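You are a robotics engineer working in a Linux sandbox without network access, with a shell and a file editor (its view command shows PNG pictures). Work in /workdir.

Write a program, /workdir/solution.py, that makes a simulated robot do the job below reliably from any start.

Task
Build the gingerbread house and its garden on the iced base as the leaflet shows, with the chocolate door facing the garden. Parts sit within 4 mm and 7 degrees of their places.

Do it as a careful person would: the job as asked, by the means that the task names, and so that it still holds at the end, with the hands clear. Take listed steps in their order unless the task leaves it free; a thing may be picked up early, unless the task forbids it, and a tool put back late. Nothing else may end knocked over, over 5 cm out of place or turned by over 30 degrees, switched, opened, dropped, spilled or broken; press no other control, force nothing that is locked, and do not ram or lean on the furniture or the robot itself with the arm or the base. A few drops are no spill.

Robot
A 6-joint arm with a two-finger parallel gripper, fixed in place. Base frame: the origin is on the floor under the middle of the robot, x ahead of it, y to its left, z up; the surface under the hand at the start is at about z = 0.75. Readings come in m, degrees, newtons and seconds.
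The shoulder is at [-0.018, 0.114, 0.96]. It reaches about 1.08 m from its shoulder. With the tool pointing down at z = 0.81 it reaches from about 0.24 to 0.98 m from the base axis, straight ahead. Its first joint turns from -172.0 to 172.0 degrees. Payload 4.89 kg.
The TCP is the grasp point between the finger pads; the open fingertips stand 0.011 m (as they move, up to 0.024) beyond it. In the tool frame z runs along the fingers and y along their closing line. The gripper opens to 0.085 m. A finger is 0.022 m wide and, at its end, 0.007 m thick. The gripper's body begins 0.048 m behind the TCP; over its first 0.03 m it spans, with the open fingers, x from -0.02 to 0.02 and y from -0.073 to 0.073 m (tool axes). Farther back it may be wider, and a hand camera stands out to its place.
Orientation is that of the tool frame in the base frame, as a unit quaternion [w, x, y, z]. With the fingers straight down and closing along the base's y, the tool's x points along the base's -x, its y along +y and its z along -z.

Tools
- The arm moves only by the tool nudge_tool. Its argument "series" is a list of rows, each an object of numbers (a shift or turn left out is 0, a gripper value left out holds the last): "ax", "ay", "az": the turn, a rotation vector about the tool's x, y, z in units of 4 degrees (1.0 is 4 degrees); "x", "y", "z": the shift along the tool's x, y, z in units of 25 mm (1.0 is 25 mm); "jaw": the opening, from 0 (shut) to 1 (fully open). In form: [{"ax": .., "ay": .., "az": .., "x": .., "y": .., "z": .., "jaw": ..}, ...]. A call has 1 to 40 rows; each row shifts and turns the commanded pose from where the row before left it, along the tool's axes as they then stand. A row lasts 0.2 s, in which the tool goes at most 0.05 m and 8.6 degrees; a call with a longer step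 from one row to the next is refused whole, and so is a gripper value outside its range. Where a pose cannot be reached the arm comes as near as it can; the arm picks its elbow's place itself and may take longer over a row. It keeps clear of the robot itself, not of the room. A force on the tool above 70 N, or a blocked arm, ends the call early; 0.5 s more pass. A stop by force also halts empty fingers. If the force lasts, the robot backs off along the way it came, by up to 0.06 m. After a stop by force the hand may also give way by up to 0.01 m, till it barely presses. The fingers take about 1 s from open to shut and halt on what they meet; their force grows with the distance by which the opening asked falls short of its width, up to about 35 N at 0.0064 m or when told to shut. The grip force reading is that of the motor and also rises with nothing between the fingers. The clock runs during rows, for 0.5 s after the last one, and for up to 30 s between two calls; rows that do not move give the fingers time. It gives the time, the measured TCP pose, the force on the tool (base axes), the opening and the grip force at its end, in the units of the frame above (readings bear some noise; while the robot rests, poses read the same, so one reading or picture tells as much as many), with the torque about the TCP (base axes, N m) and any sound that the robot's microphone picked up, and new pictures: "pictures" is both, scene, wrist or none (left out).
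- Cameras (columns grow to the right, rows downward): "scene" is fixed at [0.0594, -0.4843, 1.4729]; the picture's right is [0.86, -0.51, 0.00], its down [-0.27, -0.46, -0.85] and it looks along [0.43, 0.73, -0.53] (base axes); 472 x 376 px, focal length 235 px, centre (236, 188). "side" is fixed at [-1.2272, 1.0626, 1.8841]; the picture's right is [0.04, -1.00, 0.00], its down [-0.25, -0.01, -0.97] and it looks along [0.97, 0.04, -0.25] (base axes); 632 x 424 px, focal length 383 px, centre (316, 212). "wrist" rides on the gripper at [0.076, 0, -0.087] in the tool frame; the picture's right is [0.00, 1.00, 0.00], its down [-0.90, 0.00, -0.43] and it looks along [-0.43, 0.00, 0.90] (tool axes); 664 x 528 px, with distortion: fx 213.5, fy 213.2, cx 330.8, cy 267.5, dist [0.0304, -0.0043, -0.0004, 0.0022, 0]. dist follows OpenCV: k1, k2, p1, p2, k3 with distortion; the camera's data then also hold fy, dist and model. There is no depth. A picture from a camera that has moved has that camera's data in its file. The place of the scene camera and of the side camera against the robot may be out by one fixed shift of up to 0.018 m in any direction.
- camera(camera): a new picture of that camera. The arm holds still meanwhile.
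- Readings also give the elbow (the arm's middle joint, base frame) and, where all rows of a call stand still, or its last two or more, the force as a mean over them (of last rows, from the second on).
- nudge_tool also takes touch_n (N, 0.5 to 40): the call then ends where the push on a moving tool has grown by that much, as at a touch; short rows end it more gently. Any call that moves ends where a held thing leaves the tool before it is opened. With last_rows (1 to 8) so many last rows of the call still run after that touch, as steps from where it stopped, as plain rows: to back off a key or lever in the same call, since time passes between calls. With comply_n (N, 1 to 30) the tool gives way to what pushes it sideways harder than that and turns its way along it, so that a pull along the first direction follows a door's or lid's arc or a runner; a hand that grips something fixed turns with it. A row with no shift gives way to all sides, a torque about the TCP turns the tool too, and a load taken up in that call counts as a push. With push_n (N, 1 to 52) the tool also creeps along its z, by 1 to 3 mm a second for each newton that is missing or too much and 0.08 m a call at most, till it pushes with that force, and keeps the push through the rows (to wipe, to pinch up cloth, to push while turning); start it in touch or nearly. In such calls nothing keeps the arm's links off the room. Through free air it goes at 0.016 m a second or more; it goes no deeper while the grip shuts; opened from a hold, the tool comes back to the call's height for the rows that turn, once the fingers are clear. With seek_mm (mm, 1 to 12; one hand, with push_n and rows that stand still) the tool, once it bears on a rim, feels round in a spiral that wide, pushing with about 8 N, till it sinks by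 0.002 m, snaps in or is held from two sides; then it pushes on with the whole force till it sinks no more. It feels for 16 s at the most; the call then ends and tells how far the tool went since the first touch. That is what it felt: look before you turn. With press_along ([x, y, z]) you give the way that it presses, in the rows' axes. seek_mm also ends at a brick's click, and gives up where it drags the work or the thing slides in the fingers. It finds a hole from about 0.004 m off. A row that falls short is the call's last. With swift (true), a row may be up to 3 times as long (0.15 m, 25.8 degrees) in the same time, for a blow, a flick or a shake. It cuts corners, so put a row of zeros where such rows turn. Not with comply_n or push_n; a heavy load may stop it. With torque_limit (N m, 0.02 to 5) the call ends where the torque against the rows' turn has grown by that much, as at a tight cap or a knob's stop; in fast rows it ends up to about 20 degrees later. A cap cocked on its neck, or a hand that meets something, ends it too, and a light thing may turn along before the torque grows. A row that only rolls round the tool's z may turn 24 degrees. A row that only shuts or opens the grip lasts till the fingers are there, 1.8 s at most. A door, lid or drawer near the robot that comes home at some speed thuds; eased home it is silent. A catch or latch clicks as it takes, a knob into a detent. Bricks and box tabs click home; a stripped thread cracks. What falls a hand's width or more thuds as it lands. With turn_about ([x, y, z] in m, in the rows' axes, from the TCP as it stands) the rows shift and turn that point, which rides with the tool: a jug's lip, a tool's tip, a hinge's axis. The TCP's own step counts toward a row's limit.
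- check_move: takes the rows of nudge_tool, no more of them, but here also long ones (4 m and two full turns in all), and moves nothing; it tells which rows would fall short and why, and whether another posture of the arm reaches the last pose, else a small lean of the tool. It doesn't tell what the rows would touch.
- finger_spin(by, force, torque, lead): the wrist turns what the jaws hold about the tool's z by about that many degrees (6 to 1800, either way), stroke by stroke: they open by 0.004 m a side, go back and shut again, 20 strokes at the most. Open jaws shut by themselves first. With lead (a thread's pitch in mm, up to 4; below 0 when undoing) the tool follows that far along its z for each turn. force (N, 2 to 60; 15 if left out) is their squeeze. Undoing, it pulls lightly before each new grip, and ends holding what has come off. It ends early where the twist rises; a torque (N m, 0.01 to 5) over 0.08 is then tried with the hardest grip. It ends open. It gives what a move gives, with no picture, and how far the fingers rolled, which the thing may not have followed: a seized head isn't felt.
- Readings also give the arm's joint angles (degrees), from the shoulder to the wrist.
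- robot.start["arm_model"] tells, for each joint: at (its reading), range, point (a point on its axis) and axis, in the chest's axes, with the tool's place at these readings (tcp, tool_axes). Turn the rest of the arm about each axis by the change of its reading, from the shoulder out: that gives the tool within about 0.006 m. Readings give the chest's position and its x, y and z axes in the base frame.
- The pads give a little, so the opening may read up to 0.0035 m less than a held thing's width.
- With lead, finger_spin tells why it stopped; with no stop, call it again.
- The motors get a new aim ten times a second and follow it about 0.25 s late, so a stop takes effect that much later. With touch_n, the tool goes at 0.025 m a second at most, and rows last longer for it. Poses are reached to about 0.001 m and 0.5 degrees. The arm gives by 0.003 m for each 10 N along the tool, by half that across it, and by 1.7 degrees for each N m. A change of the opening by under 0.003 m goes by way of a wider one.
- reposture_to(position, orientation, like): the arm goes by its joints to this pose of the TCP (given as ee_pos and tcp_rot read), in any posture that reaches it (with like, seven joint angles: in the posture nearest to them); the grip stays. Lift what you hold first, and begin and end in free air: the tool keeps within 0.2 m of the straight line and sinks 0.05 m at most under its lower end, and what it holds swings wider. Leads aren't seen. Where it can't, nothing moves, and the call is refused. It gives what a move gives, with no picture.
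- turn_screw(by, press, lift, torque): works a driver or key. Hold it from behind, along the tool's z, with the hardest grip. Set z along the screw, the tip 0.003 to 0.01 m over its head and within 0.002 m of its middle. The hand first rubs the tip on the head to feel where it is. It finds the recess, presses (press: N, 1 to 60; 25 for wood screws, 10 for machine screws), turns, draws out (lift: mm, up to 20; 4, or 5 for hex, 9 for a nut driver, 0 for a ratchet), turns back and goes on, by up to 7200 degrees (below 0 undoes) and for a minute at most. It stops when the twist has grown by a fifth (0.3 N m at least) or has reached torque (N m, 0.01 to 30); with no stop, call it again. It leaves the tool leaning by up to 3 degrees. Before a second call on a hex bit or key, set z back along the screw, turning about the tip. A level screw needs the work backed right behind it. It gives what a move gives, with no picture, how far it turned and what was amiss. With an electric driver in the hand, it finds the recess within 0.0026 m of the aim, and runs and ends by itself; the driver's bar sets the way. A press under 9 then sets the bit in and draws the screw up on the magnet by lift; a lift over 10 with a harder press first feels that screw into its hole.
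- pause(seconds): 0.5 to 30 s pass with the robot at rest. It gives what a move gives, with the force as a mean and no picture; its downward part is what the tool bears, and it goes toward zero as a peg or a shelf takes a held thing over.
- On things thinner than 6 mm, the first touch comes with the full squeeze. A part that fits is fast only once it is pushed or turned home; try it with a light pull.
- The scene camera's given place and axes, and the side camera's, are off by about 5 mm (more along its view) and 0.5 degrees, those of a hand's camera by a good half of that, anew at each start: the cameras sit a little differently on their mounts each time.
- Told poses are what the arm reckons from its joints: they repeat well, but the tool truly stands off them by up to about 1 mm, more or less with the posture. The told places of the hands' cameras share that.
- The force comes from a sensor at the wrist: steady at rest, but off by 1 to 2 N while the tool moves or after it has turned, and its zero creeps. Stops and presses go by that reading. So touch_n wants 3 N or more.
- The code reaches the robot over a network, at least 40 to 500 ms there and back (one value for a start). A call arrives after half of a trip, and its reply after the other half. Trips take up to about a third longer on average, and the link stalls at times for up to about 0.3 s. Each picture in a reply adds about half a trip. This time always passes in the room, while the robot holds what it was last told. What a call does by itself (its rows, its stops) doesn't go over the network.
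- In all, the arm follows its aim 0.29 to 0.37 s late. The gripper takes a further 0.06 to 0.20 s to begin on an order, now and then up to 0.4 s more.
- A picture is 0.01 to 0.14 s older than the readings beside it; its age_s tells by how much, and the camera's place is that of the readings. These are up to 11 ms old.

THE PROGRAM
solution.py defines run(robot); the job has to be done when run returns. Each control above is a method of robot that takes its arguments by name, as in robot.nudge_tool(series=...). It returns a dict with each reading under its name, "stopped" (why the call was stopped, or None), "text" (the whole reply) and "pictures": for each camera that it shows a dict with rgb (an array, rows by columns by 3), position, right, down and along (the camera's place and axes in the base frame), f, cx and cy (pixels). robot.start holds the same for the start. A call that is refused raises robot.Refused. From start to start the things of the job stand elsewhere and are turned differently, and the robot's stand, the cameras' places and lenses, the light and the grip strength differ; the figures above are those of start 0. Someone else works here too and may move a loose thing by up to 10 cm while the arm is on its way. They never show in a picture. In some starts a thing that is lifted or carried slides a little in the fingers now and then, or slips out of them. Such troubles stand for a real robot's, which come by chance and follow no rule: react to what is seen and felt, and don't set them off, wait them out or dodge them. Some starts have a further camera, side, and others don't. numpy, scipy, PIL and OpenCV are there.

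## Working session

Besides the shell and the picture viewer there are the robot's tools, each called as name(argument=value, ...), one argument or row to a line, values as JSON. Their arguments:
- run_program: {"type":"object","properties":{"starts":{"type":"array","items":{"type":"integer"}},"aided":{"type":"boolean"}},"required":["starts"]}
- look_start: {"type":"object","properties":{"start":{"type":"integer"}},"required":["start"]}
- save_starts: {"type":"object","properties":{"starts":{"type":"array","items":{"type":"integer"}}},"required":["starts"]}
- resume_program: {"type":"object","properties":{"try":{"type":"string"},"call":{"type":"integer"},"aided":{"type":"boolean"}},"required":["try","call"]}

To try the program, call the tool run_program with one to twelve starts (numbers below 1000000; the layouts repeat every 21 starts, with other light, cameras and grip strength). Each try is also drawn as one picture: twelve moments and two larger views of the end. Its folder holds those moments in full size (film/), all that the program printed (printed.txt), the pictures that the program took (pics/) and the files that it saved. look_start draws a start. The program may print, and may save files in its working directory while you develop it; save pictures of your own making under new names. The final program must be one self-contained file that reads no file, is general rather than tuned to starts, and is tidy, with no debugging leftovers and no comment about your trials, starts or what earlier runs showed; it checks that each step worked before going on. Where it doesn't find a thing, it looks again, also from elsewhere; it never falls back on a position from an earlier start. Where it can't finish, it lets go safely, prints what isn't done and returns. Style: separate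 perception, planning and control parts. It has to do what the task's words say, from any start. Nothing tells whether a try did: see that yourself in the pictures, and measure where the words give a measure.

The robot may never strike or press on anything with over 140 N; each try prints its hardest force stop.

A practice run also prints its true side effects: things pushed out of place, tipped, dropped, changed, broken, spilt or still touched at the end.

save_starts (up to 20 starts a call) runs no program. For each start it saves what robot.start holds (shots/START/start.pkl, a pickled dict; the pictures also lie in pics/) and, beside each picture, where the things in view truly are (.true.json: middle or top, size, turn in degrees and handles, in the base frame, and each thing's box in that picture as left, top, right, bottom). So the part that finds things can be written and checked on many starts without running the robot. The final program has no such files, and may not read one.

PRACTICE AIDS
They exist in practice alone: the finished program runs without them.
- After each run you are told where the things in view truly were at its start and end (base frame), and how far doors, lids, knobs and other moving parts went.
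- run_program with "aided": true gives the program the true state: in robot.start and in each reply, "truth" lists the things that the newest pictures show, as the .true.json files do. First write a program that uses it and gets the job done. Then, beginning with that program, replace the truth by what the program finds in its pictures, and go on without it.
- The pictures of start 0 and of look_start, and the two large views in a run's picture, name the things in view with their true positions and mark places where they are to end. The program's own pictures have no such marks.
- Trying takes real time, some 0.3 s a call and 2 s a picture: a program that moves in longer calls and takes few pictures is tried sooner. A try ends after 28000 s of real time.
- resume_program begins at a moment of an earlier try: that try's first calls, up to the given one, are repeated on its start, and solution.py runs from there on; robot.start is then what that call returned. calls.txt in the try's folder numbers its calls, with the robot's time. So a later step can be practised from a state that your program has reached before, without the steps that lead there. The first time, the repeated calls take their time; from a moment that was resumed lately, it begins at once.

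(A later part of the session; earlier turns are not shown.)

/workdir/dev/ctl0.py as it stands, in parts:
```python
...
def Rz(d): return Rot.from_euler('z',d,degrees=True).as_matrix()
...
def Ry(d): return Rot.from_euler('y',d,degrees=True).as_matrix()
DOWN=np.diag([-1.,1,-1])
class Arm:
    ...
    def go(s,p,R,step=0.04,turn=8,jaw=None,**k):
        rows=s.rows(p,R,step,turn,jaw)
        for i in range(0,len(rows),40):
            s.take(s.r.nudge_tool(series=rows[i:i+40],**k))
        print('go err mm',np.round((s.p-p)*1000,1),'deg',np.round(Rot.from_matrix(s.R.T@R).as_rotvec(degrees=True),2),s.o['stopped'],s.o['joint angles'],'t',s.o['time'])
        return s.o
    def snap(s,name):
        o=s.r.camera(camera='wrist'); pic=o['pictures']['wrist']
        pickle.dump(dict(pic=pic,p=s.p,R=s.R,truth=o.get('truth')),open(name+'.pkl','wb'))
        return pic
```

run_program(
  starts=[0],
  aided=true,
)

```text
start 0: the program ran to its end; ended at 28 s after 21 calls; force stops 0; side effects: none; picture: runs/003_start0/film.png
truly, at the start (base frame, m): gingerbread wall middle [0.481, 0.389, 0.794], turned -135.0 degrees; door gable middle [0.413, 0.457, 0.808], turned -135.0 degrees; roof panel middle [0.354, 0.283, 0.772], turned 135.0 degrees; biscuit tree middle [0.735, 0.134, 0.799], turned -135.0 degrees; biscuit fence middle [0.803, 0.067, 0.78], turned -135.0 degrees; cake pop middle [0.686, 0.091, 0.766], turned -84.0 degrees; gingerbread wall middle [0.449, 0.421, 0.794], turned -135.0 degrees; plain gable middle [0.378, 0.491, 0.808], turned -135.0 degrees; roof panel middle [0.265, 0.371, 0.772], turned 135.0 degrees; biscuit tree middle [0.767, 0.103, 0.799], turned -135.0 degrees; biscuit fence middle [0.834, 0.035, 0.78], turned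 -135.0 degrees; cake pop middle [0.732, -0.011, 0.791], turned 135.0 degrees; candy stick middle [0.654, -0.046, 0.77], turned 45.0 degrees; iced base middle [0.569, 0.223, 0.767], turned -45.0 degrees; gingerbread leaflet middle [0.763, 0.476, 0.883], turned -41.0 degrees; grey pastry board middle [0.555, 0.209, 0.761], turned -45.0 degrees
truly, at the end (base frame, m): gingerbread wall middle [0.481, 0.389, 0.794], turned -135.0 degrees; door gable middle [0.413, 0.457, 0.808], turned -135.0 degrees; roof panel middle [0.354, 0.283, 0.772], turned 135.0 degrees; biscuit tree middle [0.735, 0.134, 0.799], turned -135.0 degrees; biscuit fence middle [0.803, 0.067, 0.78], turned -135.0 degrees; cake pop middle [0.686, 0.091, 0.766], turned -84.0 degrees; gingerbread wall middle [0.449, 0.421, 0.794], turned -135.0 degrees; plain gable middle [0.378, 0.491, 0.808], turned -135.0 degrees; roof panel middle [0.265, 0.371, 0.772], turned 135.0 degrees; biscuit tree middle [0.767, 0.103, 0.799], turned -135.0 degrees; biscuit fence middle [0.834, 0.035, 0.78], turned -135.0 degrees; cake pop middle [0.732, -0.011, 0.791], turned 135.0 degrees; candy stick middle [0.654, -0.046, 0.77], turned 45.0 degrees; iced base middle [0.569, 0.223, 0.767], turned -45.0 degrees; grey pastry board middle [0.555, 0.209, 0.761], turned -45.0 degrees; gingerbread leaflet middle [0.763, 0.476, 0.883], turned -41.0 degrees
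go err mm [-0.3 -0.   0. ] deg [ 0.04  0.09 -0.04] None [10.5, 10.6, 0.0, 95.1, 92.9, 98.5, -33.5] t 2.2
go err mm [-0.4  0.1  0. ] deg [-0.06  0.05 -0.05] None [10.6, 10.6, 0.0, 95.2, 93.0, 98.7, -33.3] t 3.4
time: 3.4
ee_pos: [0.5332, 0.1877, 1.0159]
tcp_rot: [-0.124, -0.379, 0.916, -0.052]
wrist_force: [-1.2, 0.0, 1.1]
wrist_torque: [0.01, -0.23, 0.04]
width: 0.0853
gripper_force: 0.0
joint angles: [10.6, 10.6, 0.0, 95.2, 93.0, 98.7, -33.3]
elbow: [0.1351, 0.0208, 1.3781]
joints allow a turn about the tool's z of: [200.0, -140.0]
chest position: [0.0, -0.0, 0.96]
chest axes: [[1.0, 0.0, 0.0], [0.0, 1.0, 0.0], [0.0, 0.0, 1.0]]
go err mm [-0.1 -0.1 -0.4] deg [-0.07 -0.49  0.16] None [14.4, 16.1, 0.0, 104.2, 145.3, 74.9, -29.3] t 6.0
go err mm [ 0.5  0.3 -0.8] deg [0.15 0.14 0.04] None [14.3, 16.1, 0.0, 104.5, 146.2, 74.4, -29.2] t 7.2
go err mm [ 0.6 -0.3  1.1] deg [ 0.08 -0.04  0.01] None [27.0, 25.0, 0.0, 92.2, 145.1, 80.2, -17.7] t 9.5
go err mm [-0.4  0.3  0.1] deg [-0.06  0.07 -0.32] None [27.1, 25.0, 0.0, 92.5, 145.6, 80.4, -17.1] t 10.7
go err mm [ 0.4 -0.4 -0. ] deg [0.03 0.06 0.03] None [10.8, 30.5, 0.0, 82.9, 138.0, 73.0, -32.5] t 13.3
go err mm [-0.5  0.1 -0.2] deg [-0.13  0.16  0.01] None [10.9, 30.5, 0.0, 83.0, 138.2, 73.1, -32.3] t 14.5
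go err mm [ 1.1 -0.   0.1] deg [-0.1   0.29  0.35] None [14.2, 28.9, 0.0, 97.0, 112.8, 97.8, -30.3] t 17.4
go err mm [-0.4 -0.2  0.1] deg [-0.04 -0.32 -0.01] None [14.3, 29.0, 0.0, 96.7, 112.1, 98.0, -29.6] t 18.5
go err mm [ 0.3  1.  -0.2] deg [ 0.15  0.14 -0.02] None [36.8, 20.2, 0.0, 97.7, 102.7, 92.1, -7.9] t 21.3
go err mm [ 0.7 -0.2 -0.3] deg [ 0.15  0.14 -0.02] None [36.5, 20.1, 0.0, 97.8, 102.7, 92.0, -8.1] t 22.5
go err mm [-1.1 -1.   2.1] deg [-0.03 -0.33 -0.11] None [-2.1, 39.3, 0.0, 68.5, 96.9, 101.6, -45.9] t 26.5
go err mm [-0.1  1.1  0. ] deg [-0.15  0.26 -0.06] None [-2.1, 39.3, 0.0, 68.8, 97.7, 101.2, -46.0] t 27.7
```

```bash
cd /workdir; ls -R runs/003_start0 | head -60; cat runs/003_start0/calls.txt | head -30
```

```text
runs/003_start0:
base.pkl
calls.txt
film
film.png
leaf.pkl
leaf1.pkl
leaf2.pkl
left.pkl
pics
printed.txt
right.pkl
solution.py
top.pkl

runs/003_start0/film:
00_0s.png
01_0s.png
02_6s.png
03_6s.png
04_13s.png
05_13s.png
06_19s.png
07_19s.png
08_26s.png
09_26s.png
10_28s.png
11_28s.png

runs/003_start0/pics:
000_scene.json
000_scene.png
000_side.json
000_side.png
000_wrist.json
000_wrist.png
003_wrist.json
003_wrist.png
007_wrist.json
007_wrist.png
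010_wrist.json
010_wrist.png
014_wrist.json
014_wrist.png
018_wrist.json
018_wrist.png
021_wrist.json
021_wrist.png
025_wrist.json
025_wrist.png
1 2.2 s nudge_tool
2 3.4 s nudge_tool
3 3.7 s camera
4 6.0 s nudge_tool
5 7.2 s nudge_tool
6 7.5 s camera
7 9.5 s nudge_tool
8 10.7 s nudge_tool
9 11.0 s camera
10 13.3 s nudge_tool
11 14.5 s nudge_tool
12 14.8 s camera
13 17.4 s nudge_tool
14 18.5 s nudge_tool
15 18.8 s camera
16 21.3 s nudge_tool
17 22.5 s nudge_tool
18 22.8 s camera
19 26.5 s nudge_tool
20 27.7 s nudge_tool
21 28.0 s camera
```

```bash
cd /workdir; cat > dev/mont.py <<'E'
import sys,pickle,cv2,numpy as np
# usage: mont.py out scale cols files... (file may have :x0,y0,x1,y1)
out,sc,cols=sys.argv[1],float(sys.argv[2]),int(sys.argv[3]); ims=[]
for f in sys.argv[4:]:
    crop=None
    if ':' in f: f,c=f.split(':'); crop=[int(x) for x in c.split(',')]
    im=pickle.load(open(f,'rb'))['pic']['rgb'][:,:,::-1] if f.endswith('pkl') else cv2.imread(f)
    if crop: im=im[crop[1]:crop[3],crop[0]:crop[2]]
    ims.append(cv2.resize(np.ascontiguousarray(im),None,fx=sc,fy=sc,interpolation=cv2.INTER_CUBIC if sc>=1 else cv2.INTER_AREA))
h=max(i.shape[0] for i in ims); w=max(i.shape[1] for i in ims); rows=-(-len(ims)//cols)
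W=np.zeros((rows*h,cols*w,3),np.uint8)
for k,i in enumerate(ims): W[k//cols*h:k//cols*h+i.shape[0],k%cols*w:k%cols*w+i.shape[1]]=i
cv2.imwrite(out,W)
E
r=runs/003_start0; python3 dev/mont.py /tmp/a.png 1.4 2 $r/top.pkl $r/leaf.pkl $r/leaf1.pkl $r/leaf2.pkl; python3 dev/mont.py /tmp/b.png 1.4 2 $r/base.pkl $r/left.pkl $r/right.pkl
```

```text
(no output)
```

View /tmp/a.png

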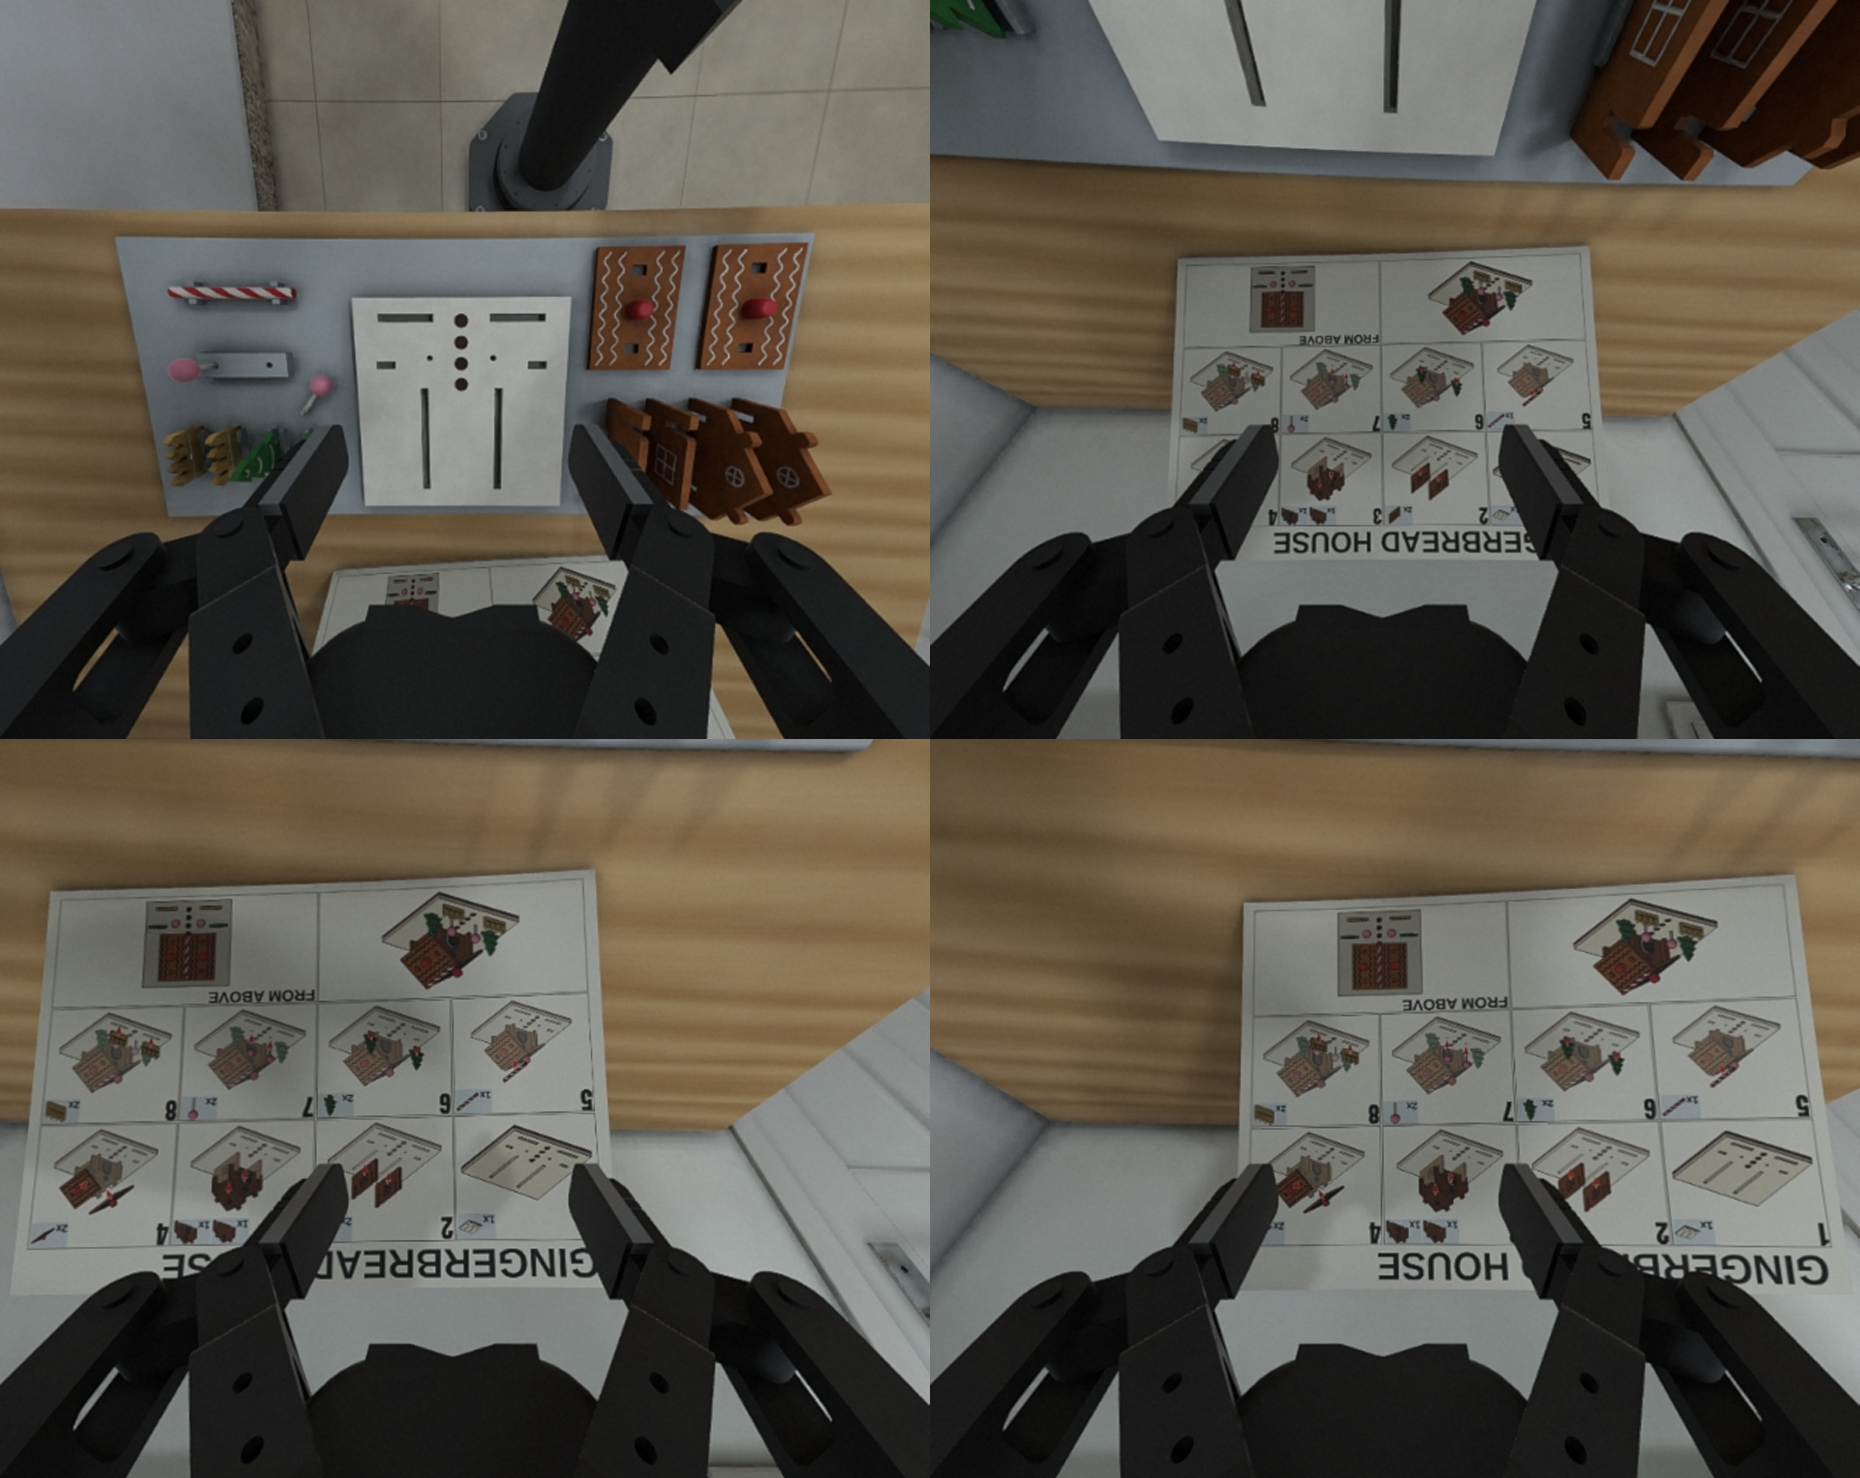

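View /tmp/b.png

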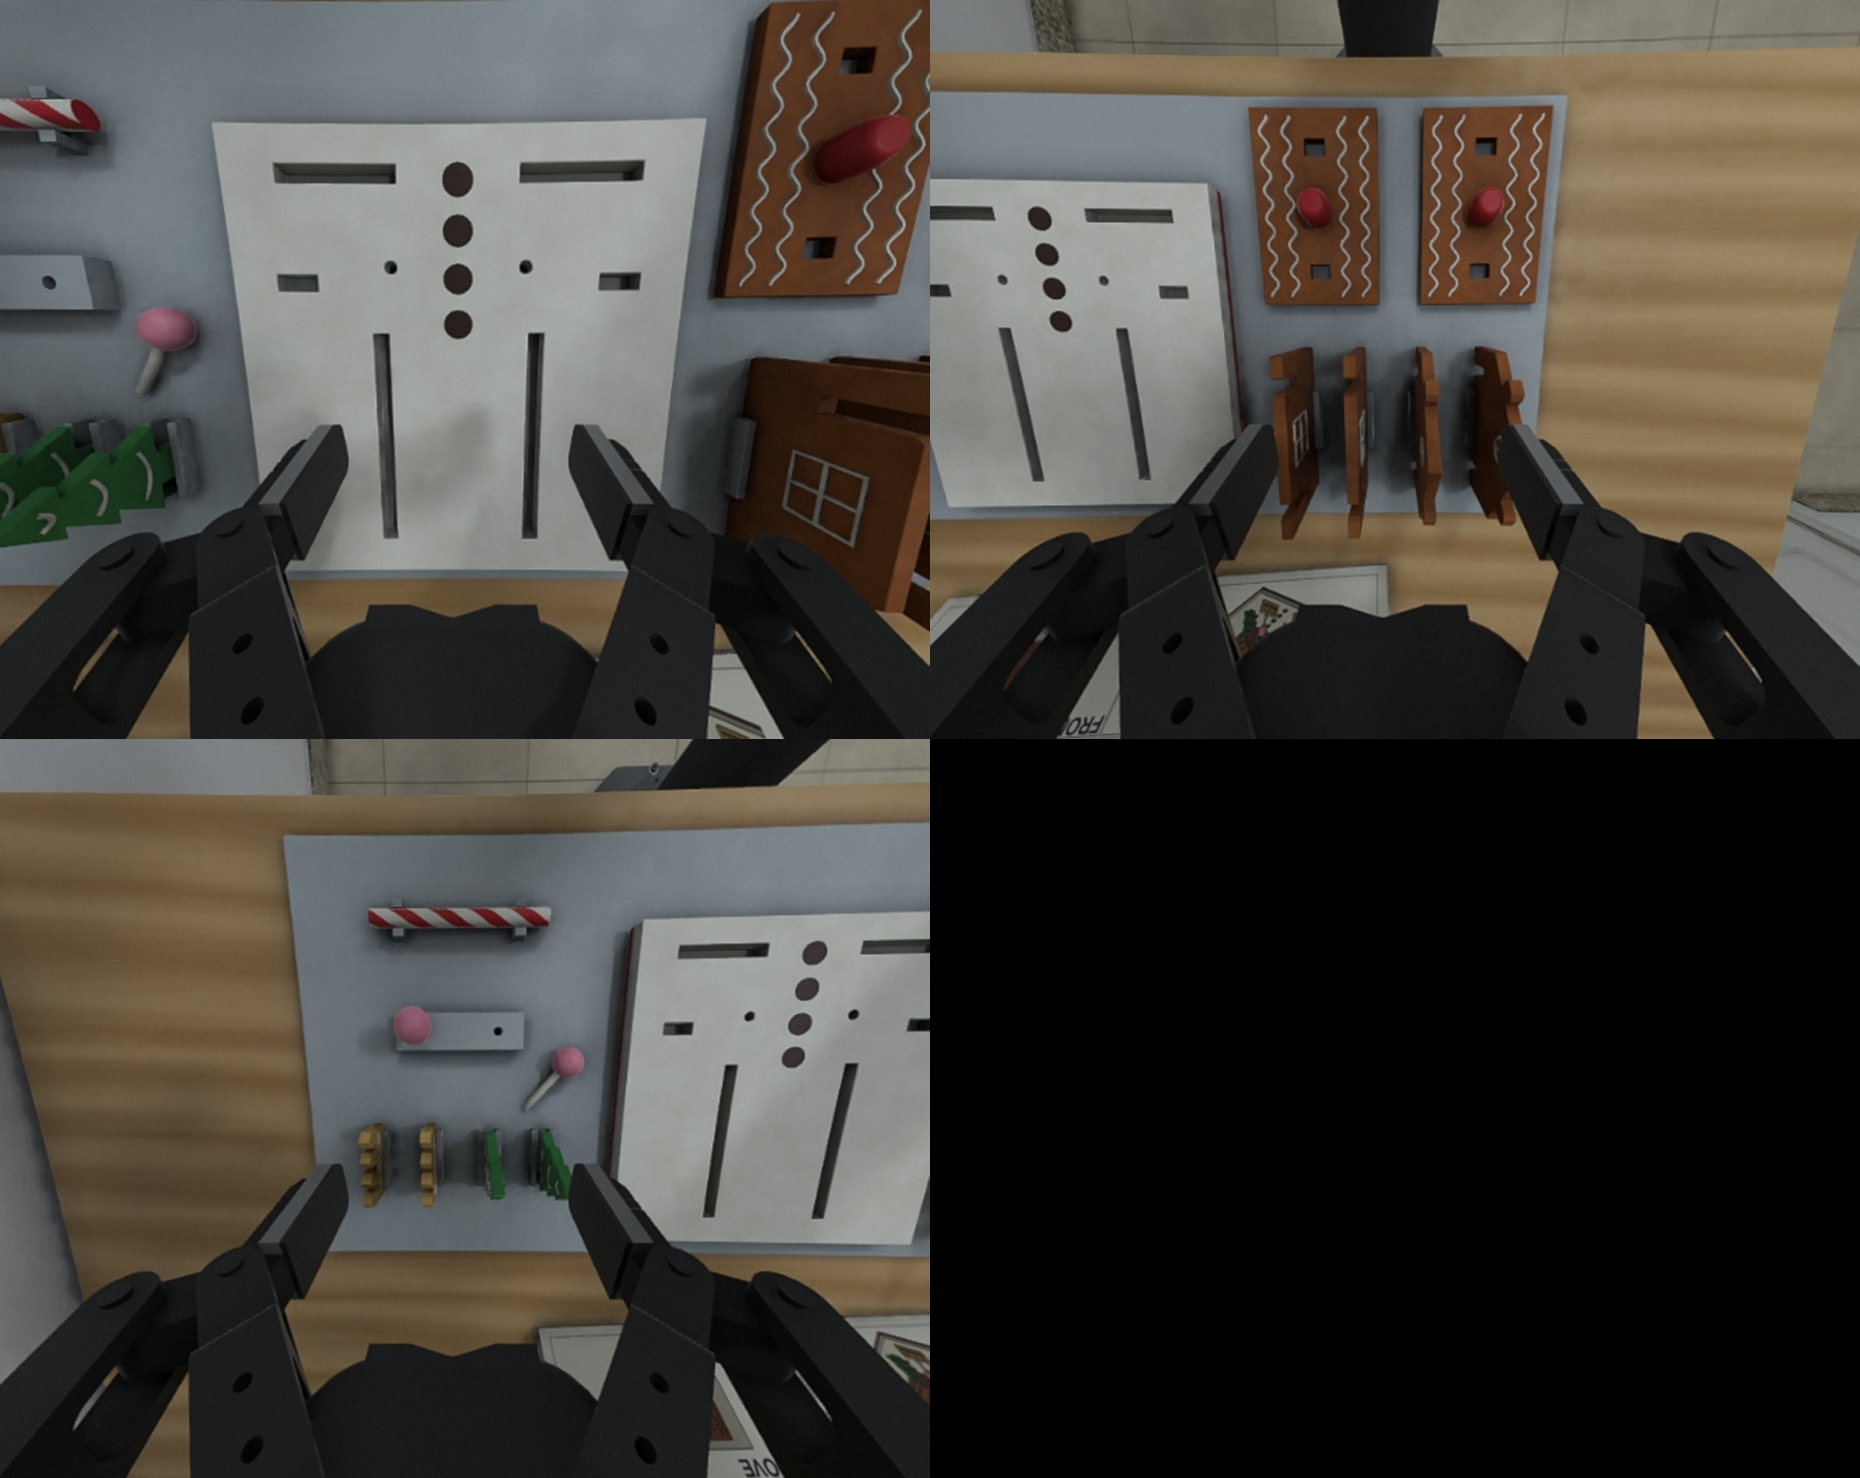

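```bash
cd /workdir; cat dev/ctl0.py > solution.py; cat >> solution.py <<'E'
def run(robot):
    a=Arm(robot)
    B=Rz(-45); c=np.array([0.569,0.223,0])
    def view(name,cam,yaw,pitch):
        R=B@Rz(yaw)@Ry(-(pitch-25.5))@DOWN
        p=c+B@np.array(cam)-R@np.array([0.076,0,-0.087])
        a.go(p,R); a.snap(name)
    view('top',(0,-0.1,1.12),90,10)
    for i,x in enumerate((-0.15,-0.05,0.05)):
        view(f'l{i}',(x,0.185+0.07*(x+0.04),1.01),94,65)
    for i,x in enumerate((0.05,-0.05,-0.15)):
        view(f'm{i}',(x,0.14+0.07*(x+0.04),0.92),94,65)
    view('top',(0,-0.1,1.05),90,10)
    view('wall',(-0.04,0.055,0.90),180,55)
    view('up',(-0.04,0.0,1.05),90,25)
    view('tree',(0.05,0.055,0.88),0,60)
    view('candy',(0.10,-0.13,0.88),0,50)
    view('up',(0.0,0.0,1.05),90,25)
    view('roof1',(-0.195,-0.11,0.92),90,10)
    view('roof2',(-0.195,-0.26,0.86),90,60)
    view('up',(-0.2,-0.1,1.05),90,25)
    view('gab_top',(-0.28,0.03,1.0),90,20)
    view('gab_a',(-0.25,-0.08,0.92),90,50)
    view('up',(-0.3,0.0,1.05),90,25)
    view('up',(-0.46,0.055,1.05),10,25)
    view('gab_b',(-0.47,0.055,0.89),0,60)
    view('up',(-0.46,0.055,1.05),10,25)
E
```

```text
(no output)
```

run_program(
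  starts=[0],
  aided=true,
)

```text
start 0: the program ran to its end; ended at 61 s after 44 calls; force stops 0; side effects: none; picture: runs/004_start0/film.png
truly, at the start (base frame, m): gingerbread wall middle [0.481, 0.389, 0.794], turned -135.0 degrees; door gable middle [0.413, 0.457, 0.808], turned -135.0 degrees; roof panel middle [0.354, 0.283, 0.772], turned 135.0 degrees; biscuit tree middle [0.735, 0.134, 0.799], turned -135.0 degrees; biscuit fence middle [0.803, 0.067, 0.78], turned -135.0 degrees; cake pop middle [0.686, 0.091, 0.766], turned -84.0 degrees; gingerbread wall middle [0.449, 0.421, 0.794], turned -135.0 degrees; plain gable middle [0.378, 0.491, 0.808], turned -135.0 degrees; roof panel middle [0.265, 0.371, 0.772], turned 135.0 degrees; biscuit tree middle [0.767, 0.103, 0.799], turned -135.0 degrees; biscuit fence middle [0.834, 0.035, 0.78], turned -135.0 degrees; cake pop middle [0.732, -0.011, 0.791], turned 135.0 degrees; candy stick middle [0.654, -0.046, 0.77], turned 45.0 degrees; iced base middle [0.569, 0.223, 0.767], turned -45.0 degrees; gingerbread leaflet middle [0.763, 0.476, 0.883], turned -41.0 degrees; grey pastry board middle [0.555, 0.209, 0.761], turned -45.0 degrees
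truly, at the end (base frame, m): gingerbread wall middle [0.481, 0.389, 0.794], turned -135.0 degrees; door gable middle [0.413, 0.457, 0.808], turned -135.0 degrees; roof panel middle [0.354, 0.283, 0.772], turned 135.0 degrees; biscuit tree middle [0.697, 0.096, 0.77], turned -2.0 degrees; biscuit fence middle [0.803, 0.067, 0.78], turned -135.0 degrees; gingerbread wall middle [0.449, 0.421, 0.794], turned -135.0 degrees; plain gable middle [0.378, 0.491, 0.808], turned -135.0 degrees; roof panel middle [0.265, 0.371, 0.772], turned 135.0 degrees; biscuit tree middle [0.767, 0.103, 0.799], turned -135.0 degrees; biscuit fence middle [0.834, 0.035, 0.78], turned -135.0 degrees; cake pop middle [0.732, -0.011, 0.791], turned 135.0 degrees; candy stick middle [0.654, -0.046, 0.77], turned 45.0 degrees; iced base middle [0.569, 0.223, 0.767], turned -45.0 degrees; gingerbread leaflet middle [0.763, 0.476, 0.883], turned -41.0 degrees
go err mm [-0.3 -0.   0. ] deg [ 0.04  0.09 -0.04] None [10.5, 10.6, 0.0, 95.1, 92.9, 98.5, -33.5] t 2.2
go err mm [-0.7  0.4 -0.3] deg [ 0.01 -0.44 -0.12] None [28.5, 32.5, 0.0, 88.2, 157.9, 77.3, -16.0] t 5.7
go err mm [ 0.8 -0.1  0.2] deg [0.15 0.24 0.05] None [20.3, 34.8, 0.0, 84.2, 155.1, 72.1, -22.8] t 7.7
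go err mm [ 0.2 -0.8  0.2] deg [0.07 0.23 0.13] None [13.3, 38.8, 0.0, 76.8, 149.5, 68.1, -29.2] t 9.7
go err mm [-1.   0.3  0.4] deg [-0.3  -0.09  0.21] None [11.4, 40.3, 0.0, 89.5, 163.0, 67.5, -30.9] t 11.7
go err mm [ 0.4 -0.3 -0.3] deg [ 0.13 -0.12 -0.11] None [18.7, 37.0, 0.0, 96.3, 168.6, 71.3, -24.1] t 13.9
go err mm [ 0.5  0.4 -0. ] deg [ 0.03 -0.17 -0.07] None [27.2, 35.1, 0.0, 100.4, 172.8, 76.3, -17.0] t 16.0
go err mm [-1.1  0.6 -0.9] deg [ 0.24  0.53 -0.12] None [10.5, 13.8, 0.0, 102.2, 103.4, 98.3, -33.5] t 19.4
go err mm [ 0.4 -0.2 -1.1] deg [ 0.21 -0.24 -0.02] None [15.4, 25.3, 0.0, 103.4, 113.0, 65.0, -123.2] t 23.5
go err mm [-0.3 -0.7 -0.6] deg [ 0.11 -0.07 -0.23] None [17.1, 19.5, 0.0, 93.9, 112.8, 90.2, -27.7] t 27.4
go err mm [-0.1  0.2  0.7] deg [0.1  0.1  0.01] None [10.8, 35.3, 0.0, 102.8, 159.4, 118.0, 50.4] t 31.2
go err mm [0.7 0.1 0.1] deg [0.09 0.36 0.2 ] None [-9.1, 23.9, 0.0, 123.7, 168.2, 104.1, 33.2] t 33.6
go err mm [ 1.3 -0.3  0.6] deg [ 0.31 -0.24 -0.33] None [13.8, 21.3, 0.0, 91.2, 111.6, 90.1, -30.9] t 37.4
go err mm [-0.1 -0.3  0.5] deg [ 0.08 -0.02  0.01] None [29.3, 19.2, 0.0, 117.7, 122.0, 94.1, -15.2] t 40.4
go err mm [10.4  9.1 -2. ] deg [-0.13 -7.27  0.04] None [14.0, 6.0, 0.0, 159.0, 188.8, 76.4, -28.2] t 43.2
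go err mm [ 0.2  0.3 -0.5] deg [ 0.05 -0.22  0.18] None [29.1, 3.9, 0.0, 113.3, 116.5, 90.2, -16.2] t 45.6
go err mm [-0.8  0.2 -0.3] deg [ 0.06 -0.06  0.22] None [39.9, 25.7, 0.0, 92.7, 112.8, 90.4, -5.2] t 47.8
go err mm [ 0.4 -0.1  0.5] deg [-0.06  0.09  0.01] None [33.7, 14.4, 0.0, 130.2, 168.8, 85.4, -10.3] t 50.0
go err mm [-0.7 -0.1 -0.3] deg [-0.12  0.2  -0.23] None [41.6, 17.7, 0.0, 96.5, 113.8, 90.1, -3.2] t 52.4
go err mm [ 0.7 -0.   1.2] deg [-0.24 -0.27 -0.06] None [49.4, 19.2, 0.0, 94.2, 113.1, 89.2, 84.6] t 55.8
go err mm [ 0.4 -0.1  0.1] deg [ 0.23 -0.22  0.01] None [60.0, 31.6, 0.0, 96.9, 118.7, 123.0, 107.8] t 58.3
go err mm [-0.4  0.2 -0.5] deg [-0.14  0.43 -0.02] None [49.8, 19.3, 0.0, 94.3, 113.4, 90.0, 84.9] t 60.7
```

```bash
cd /workdir; r=runs/004_start0; python3 - <<'E'
import pickle,cv2,numpy as np
r='/workdir/runs/004_start0/'
ims=[]
for n in ['l0','l2','m2','m0']:
    im=pickle.load(open(r+n+'.pkl','rb'))['pic']['rgb'][::-1,::-1,::-1][140:528,80:584]
    im=np.clip(im.astype(float)*1.6,0,255).astype(np.uint8)
    ims.append(cv2.resize(im,None,fx=1.9,fy=1.9,interpolation=cv2.INTER_CUBIC))
cv2.imwrite('/tmp/a.png',np.vstack([np.hstack(ims[:2]),np.hstack(ims[2:])]))
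E
python3 dev/mont.py /tmp/b.png 1 3 $r/wall.pkl $r/tree.pkl $r/candy.pkl $r/roof1.pkl $r/roof2.pkl $r/gab_top.pkl $r/gab_a.pkl $r/gab_b.pkl
```

```text
(no output)
```

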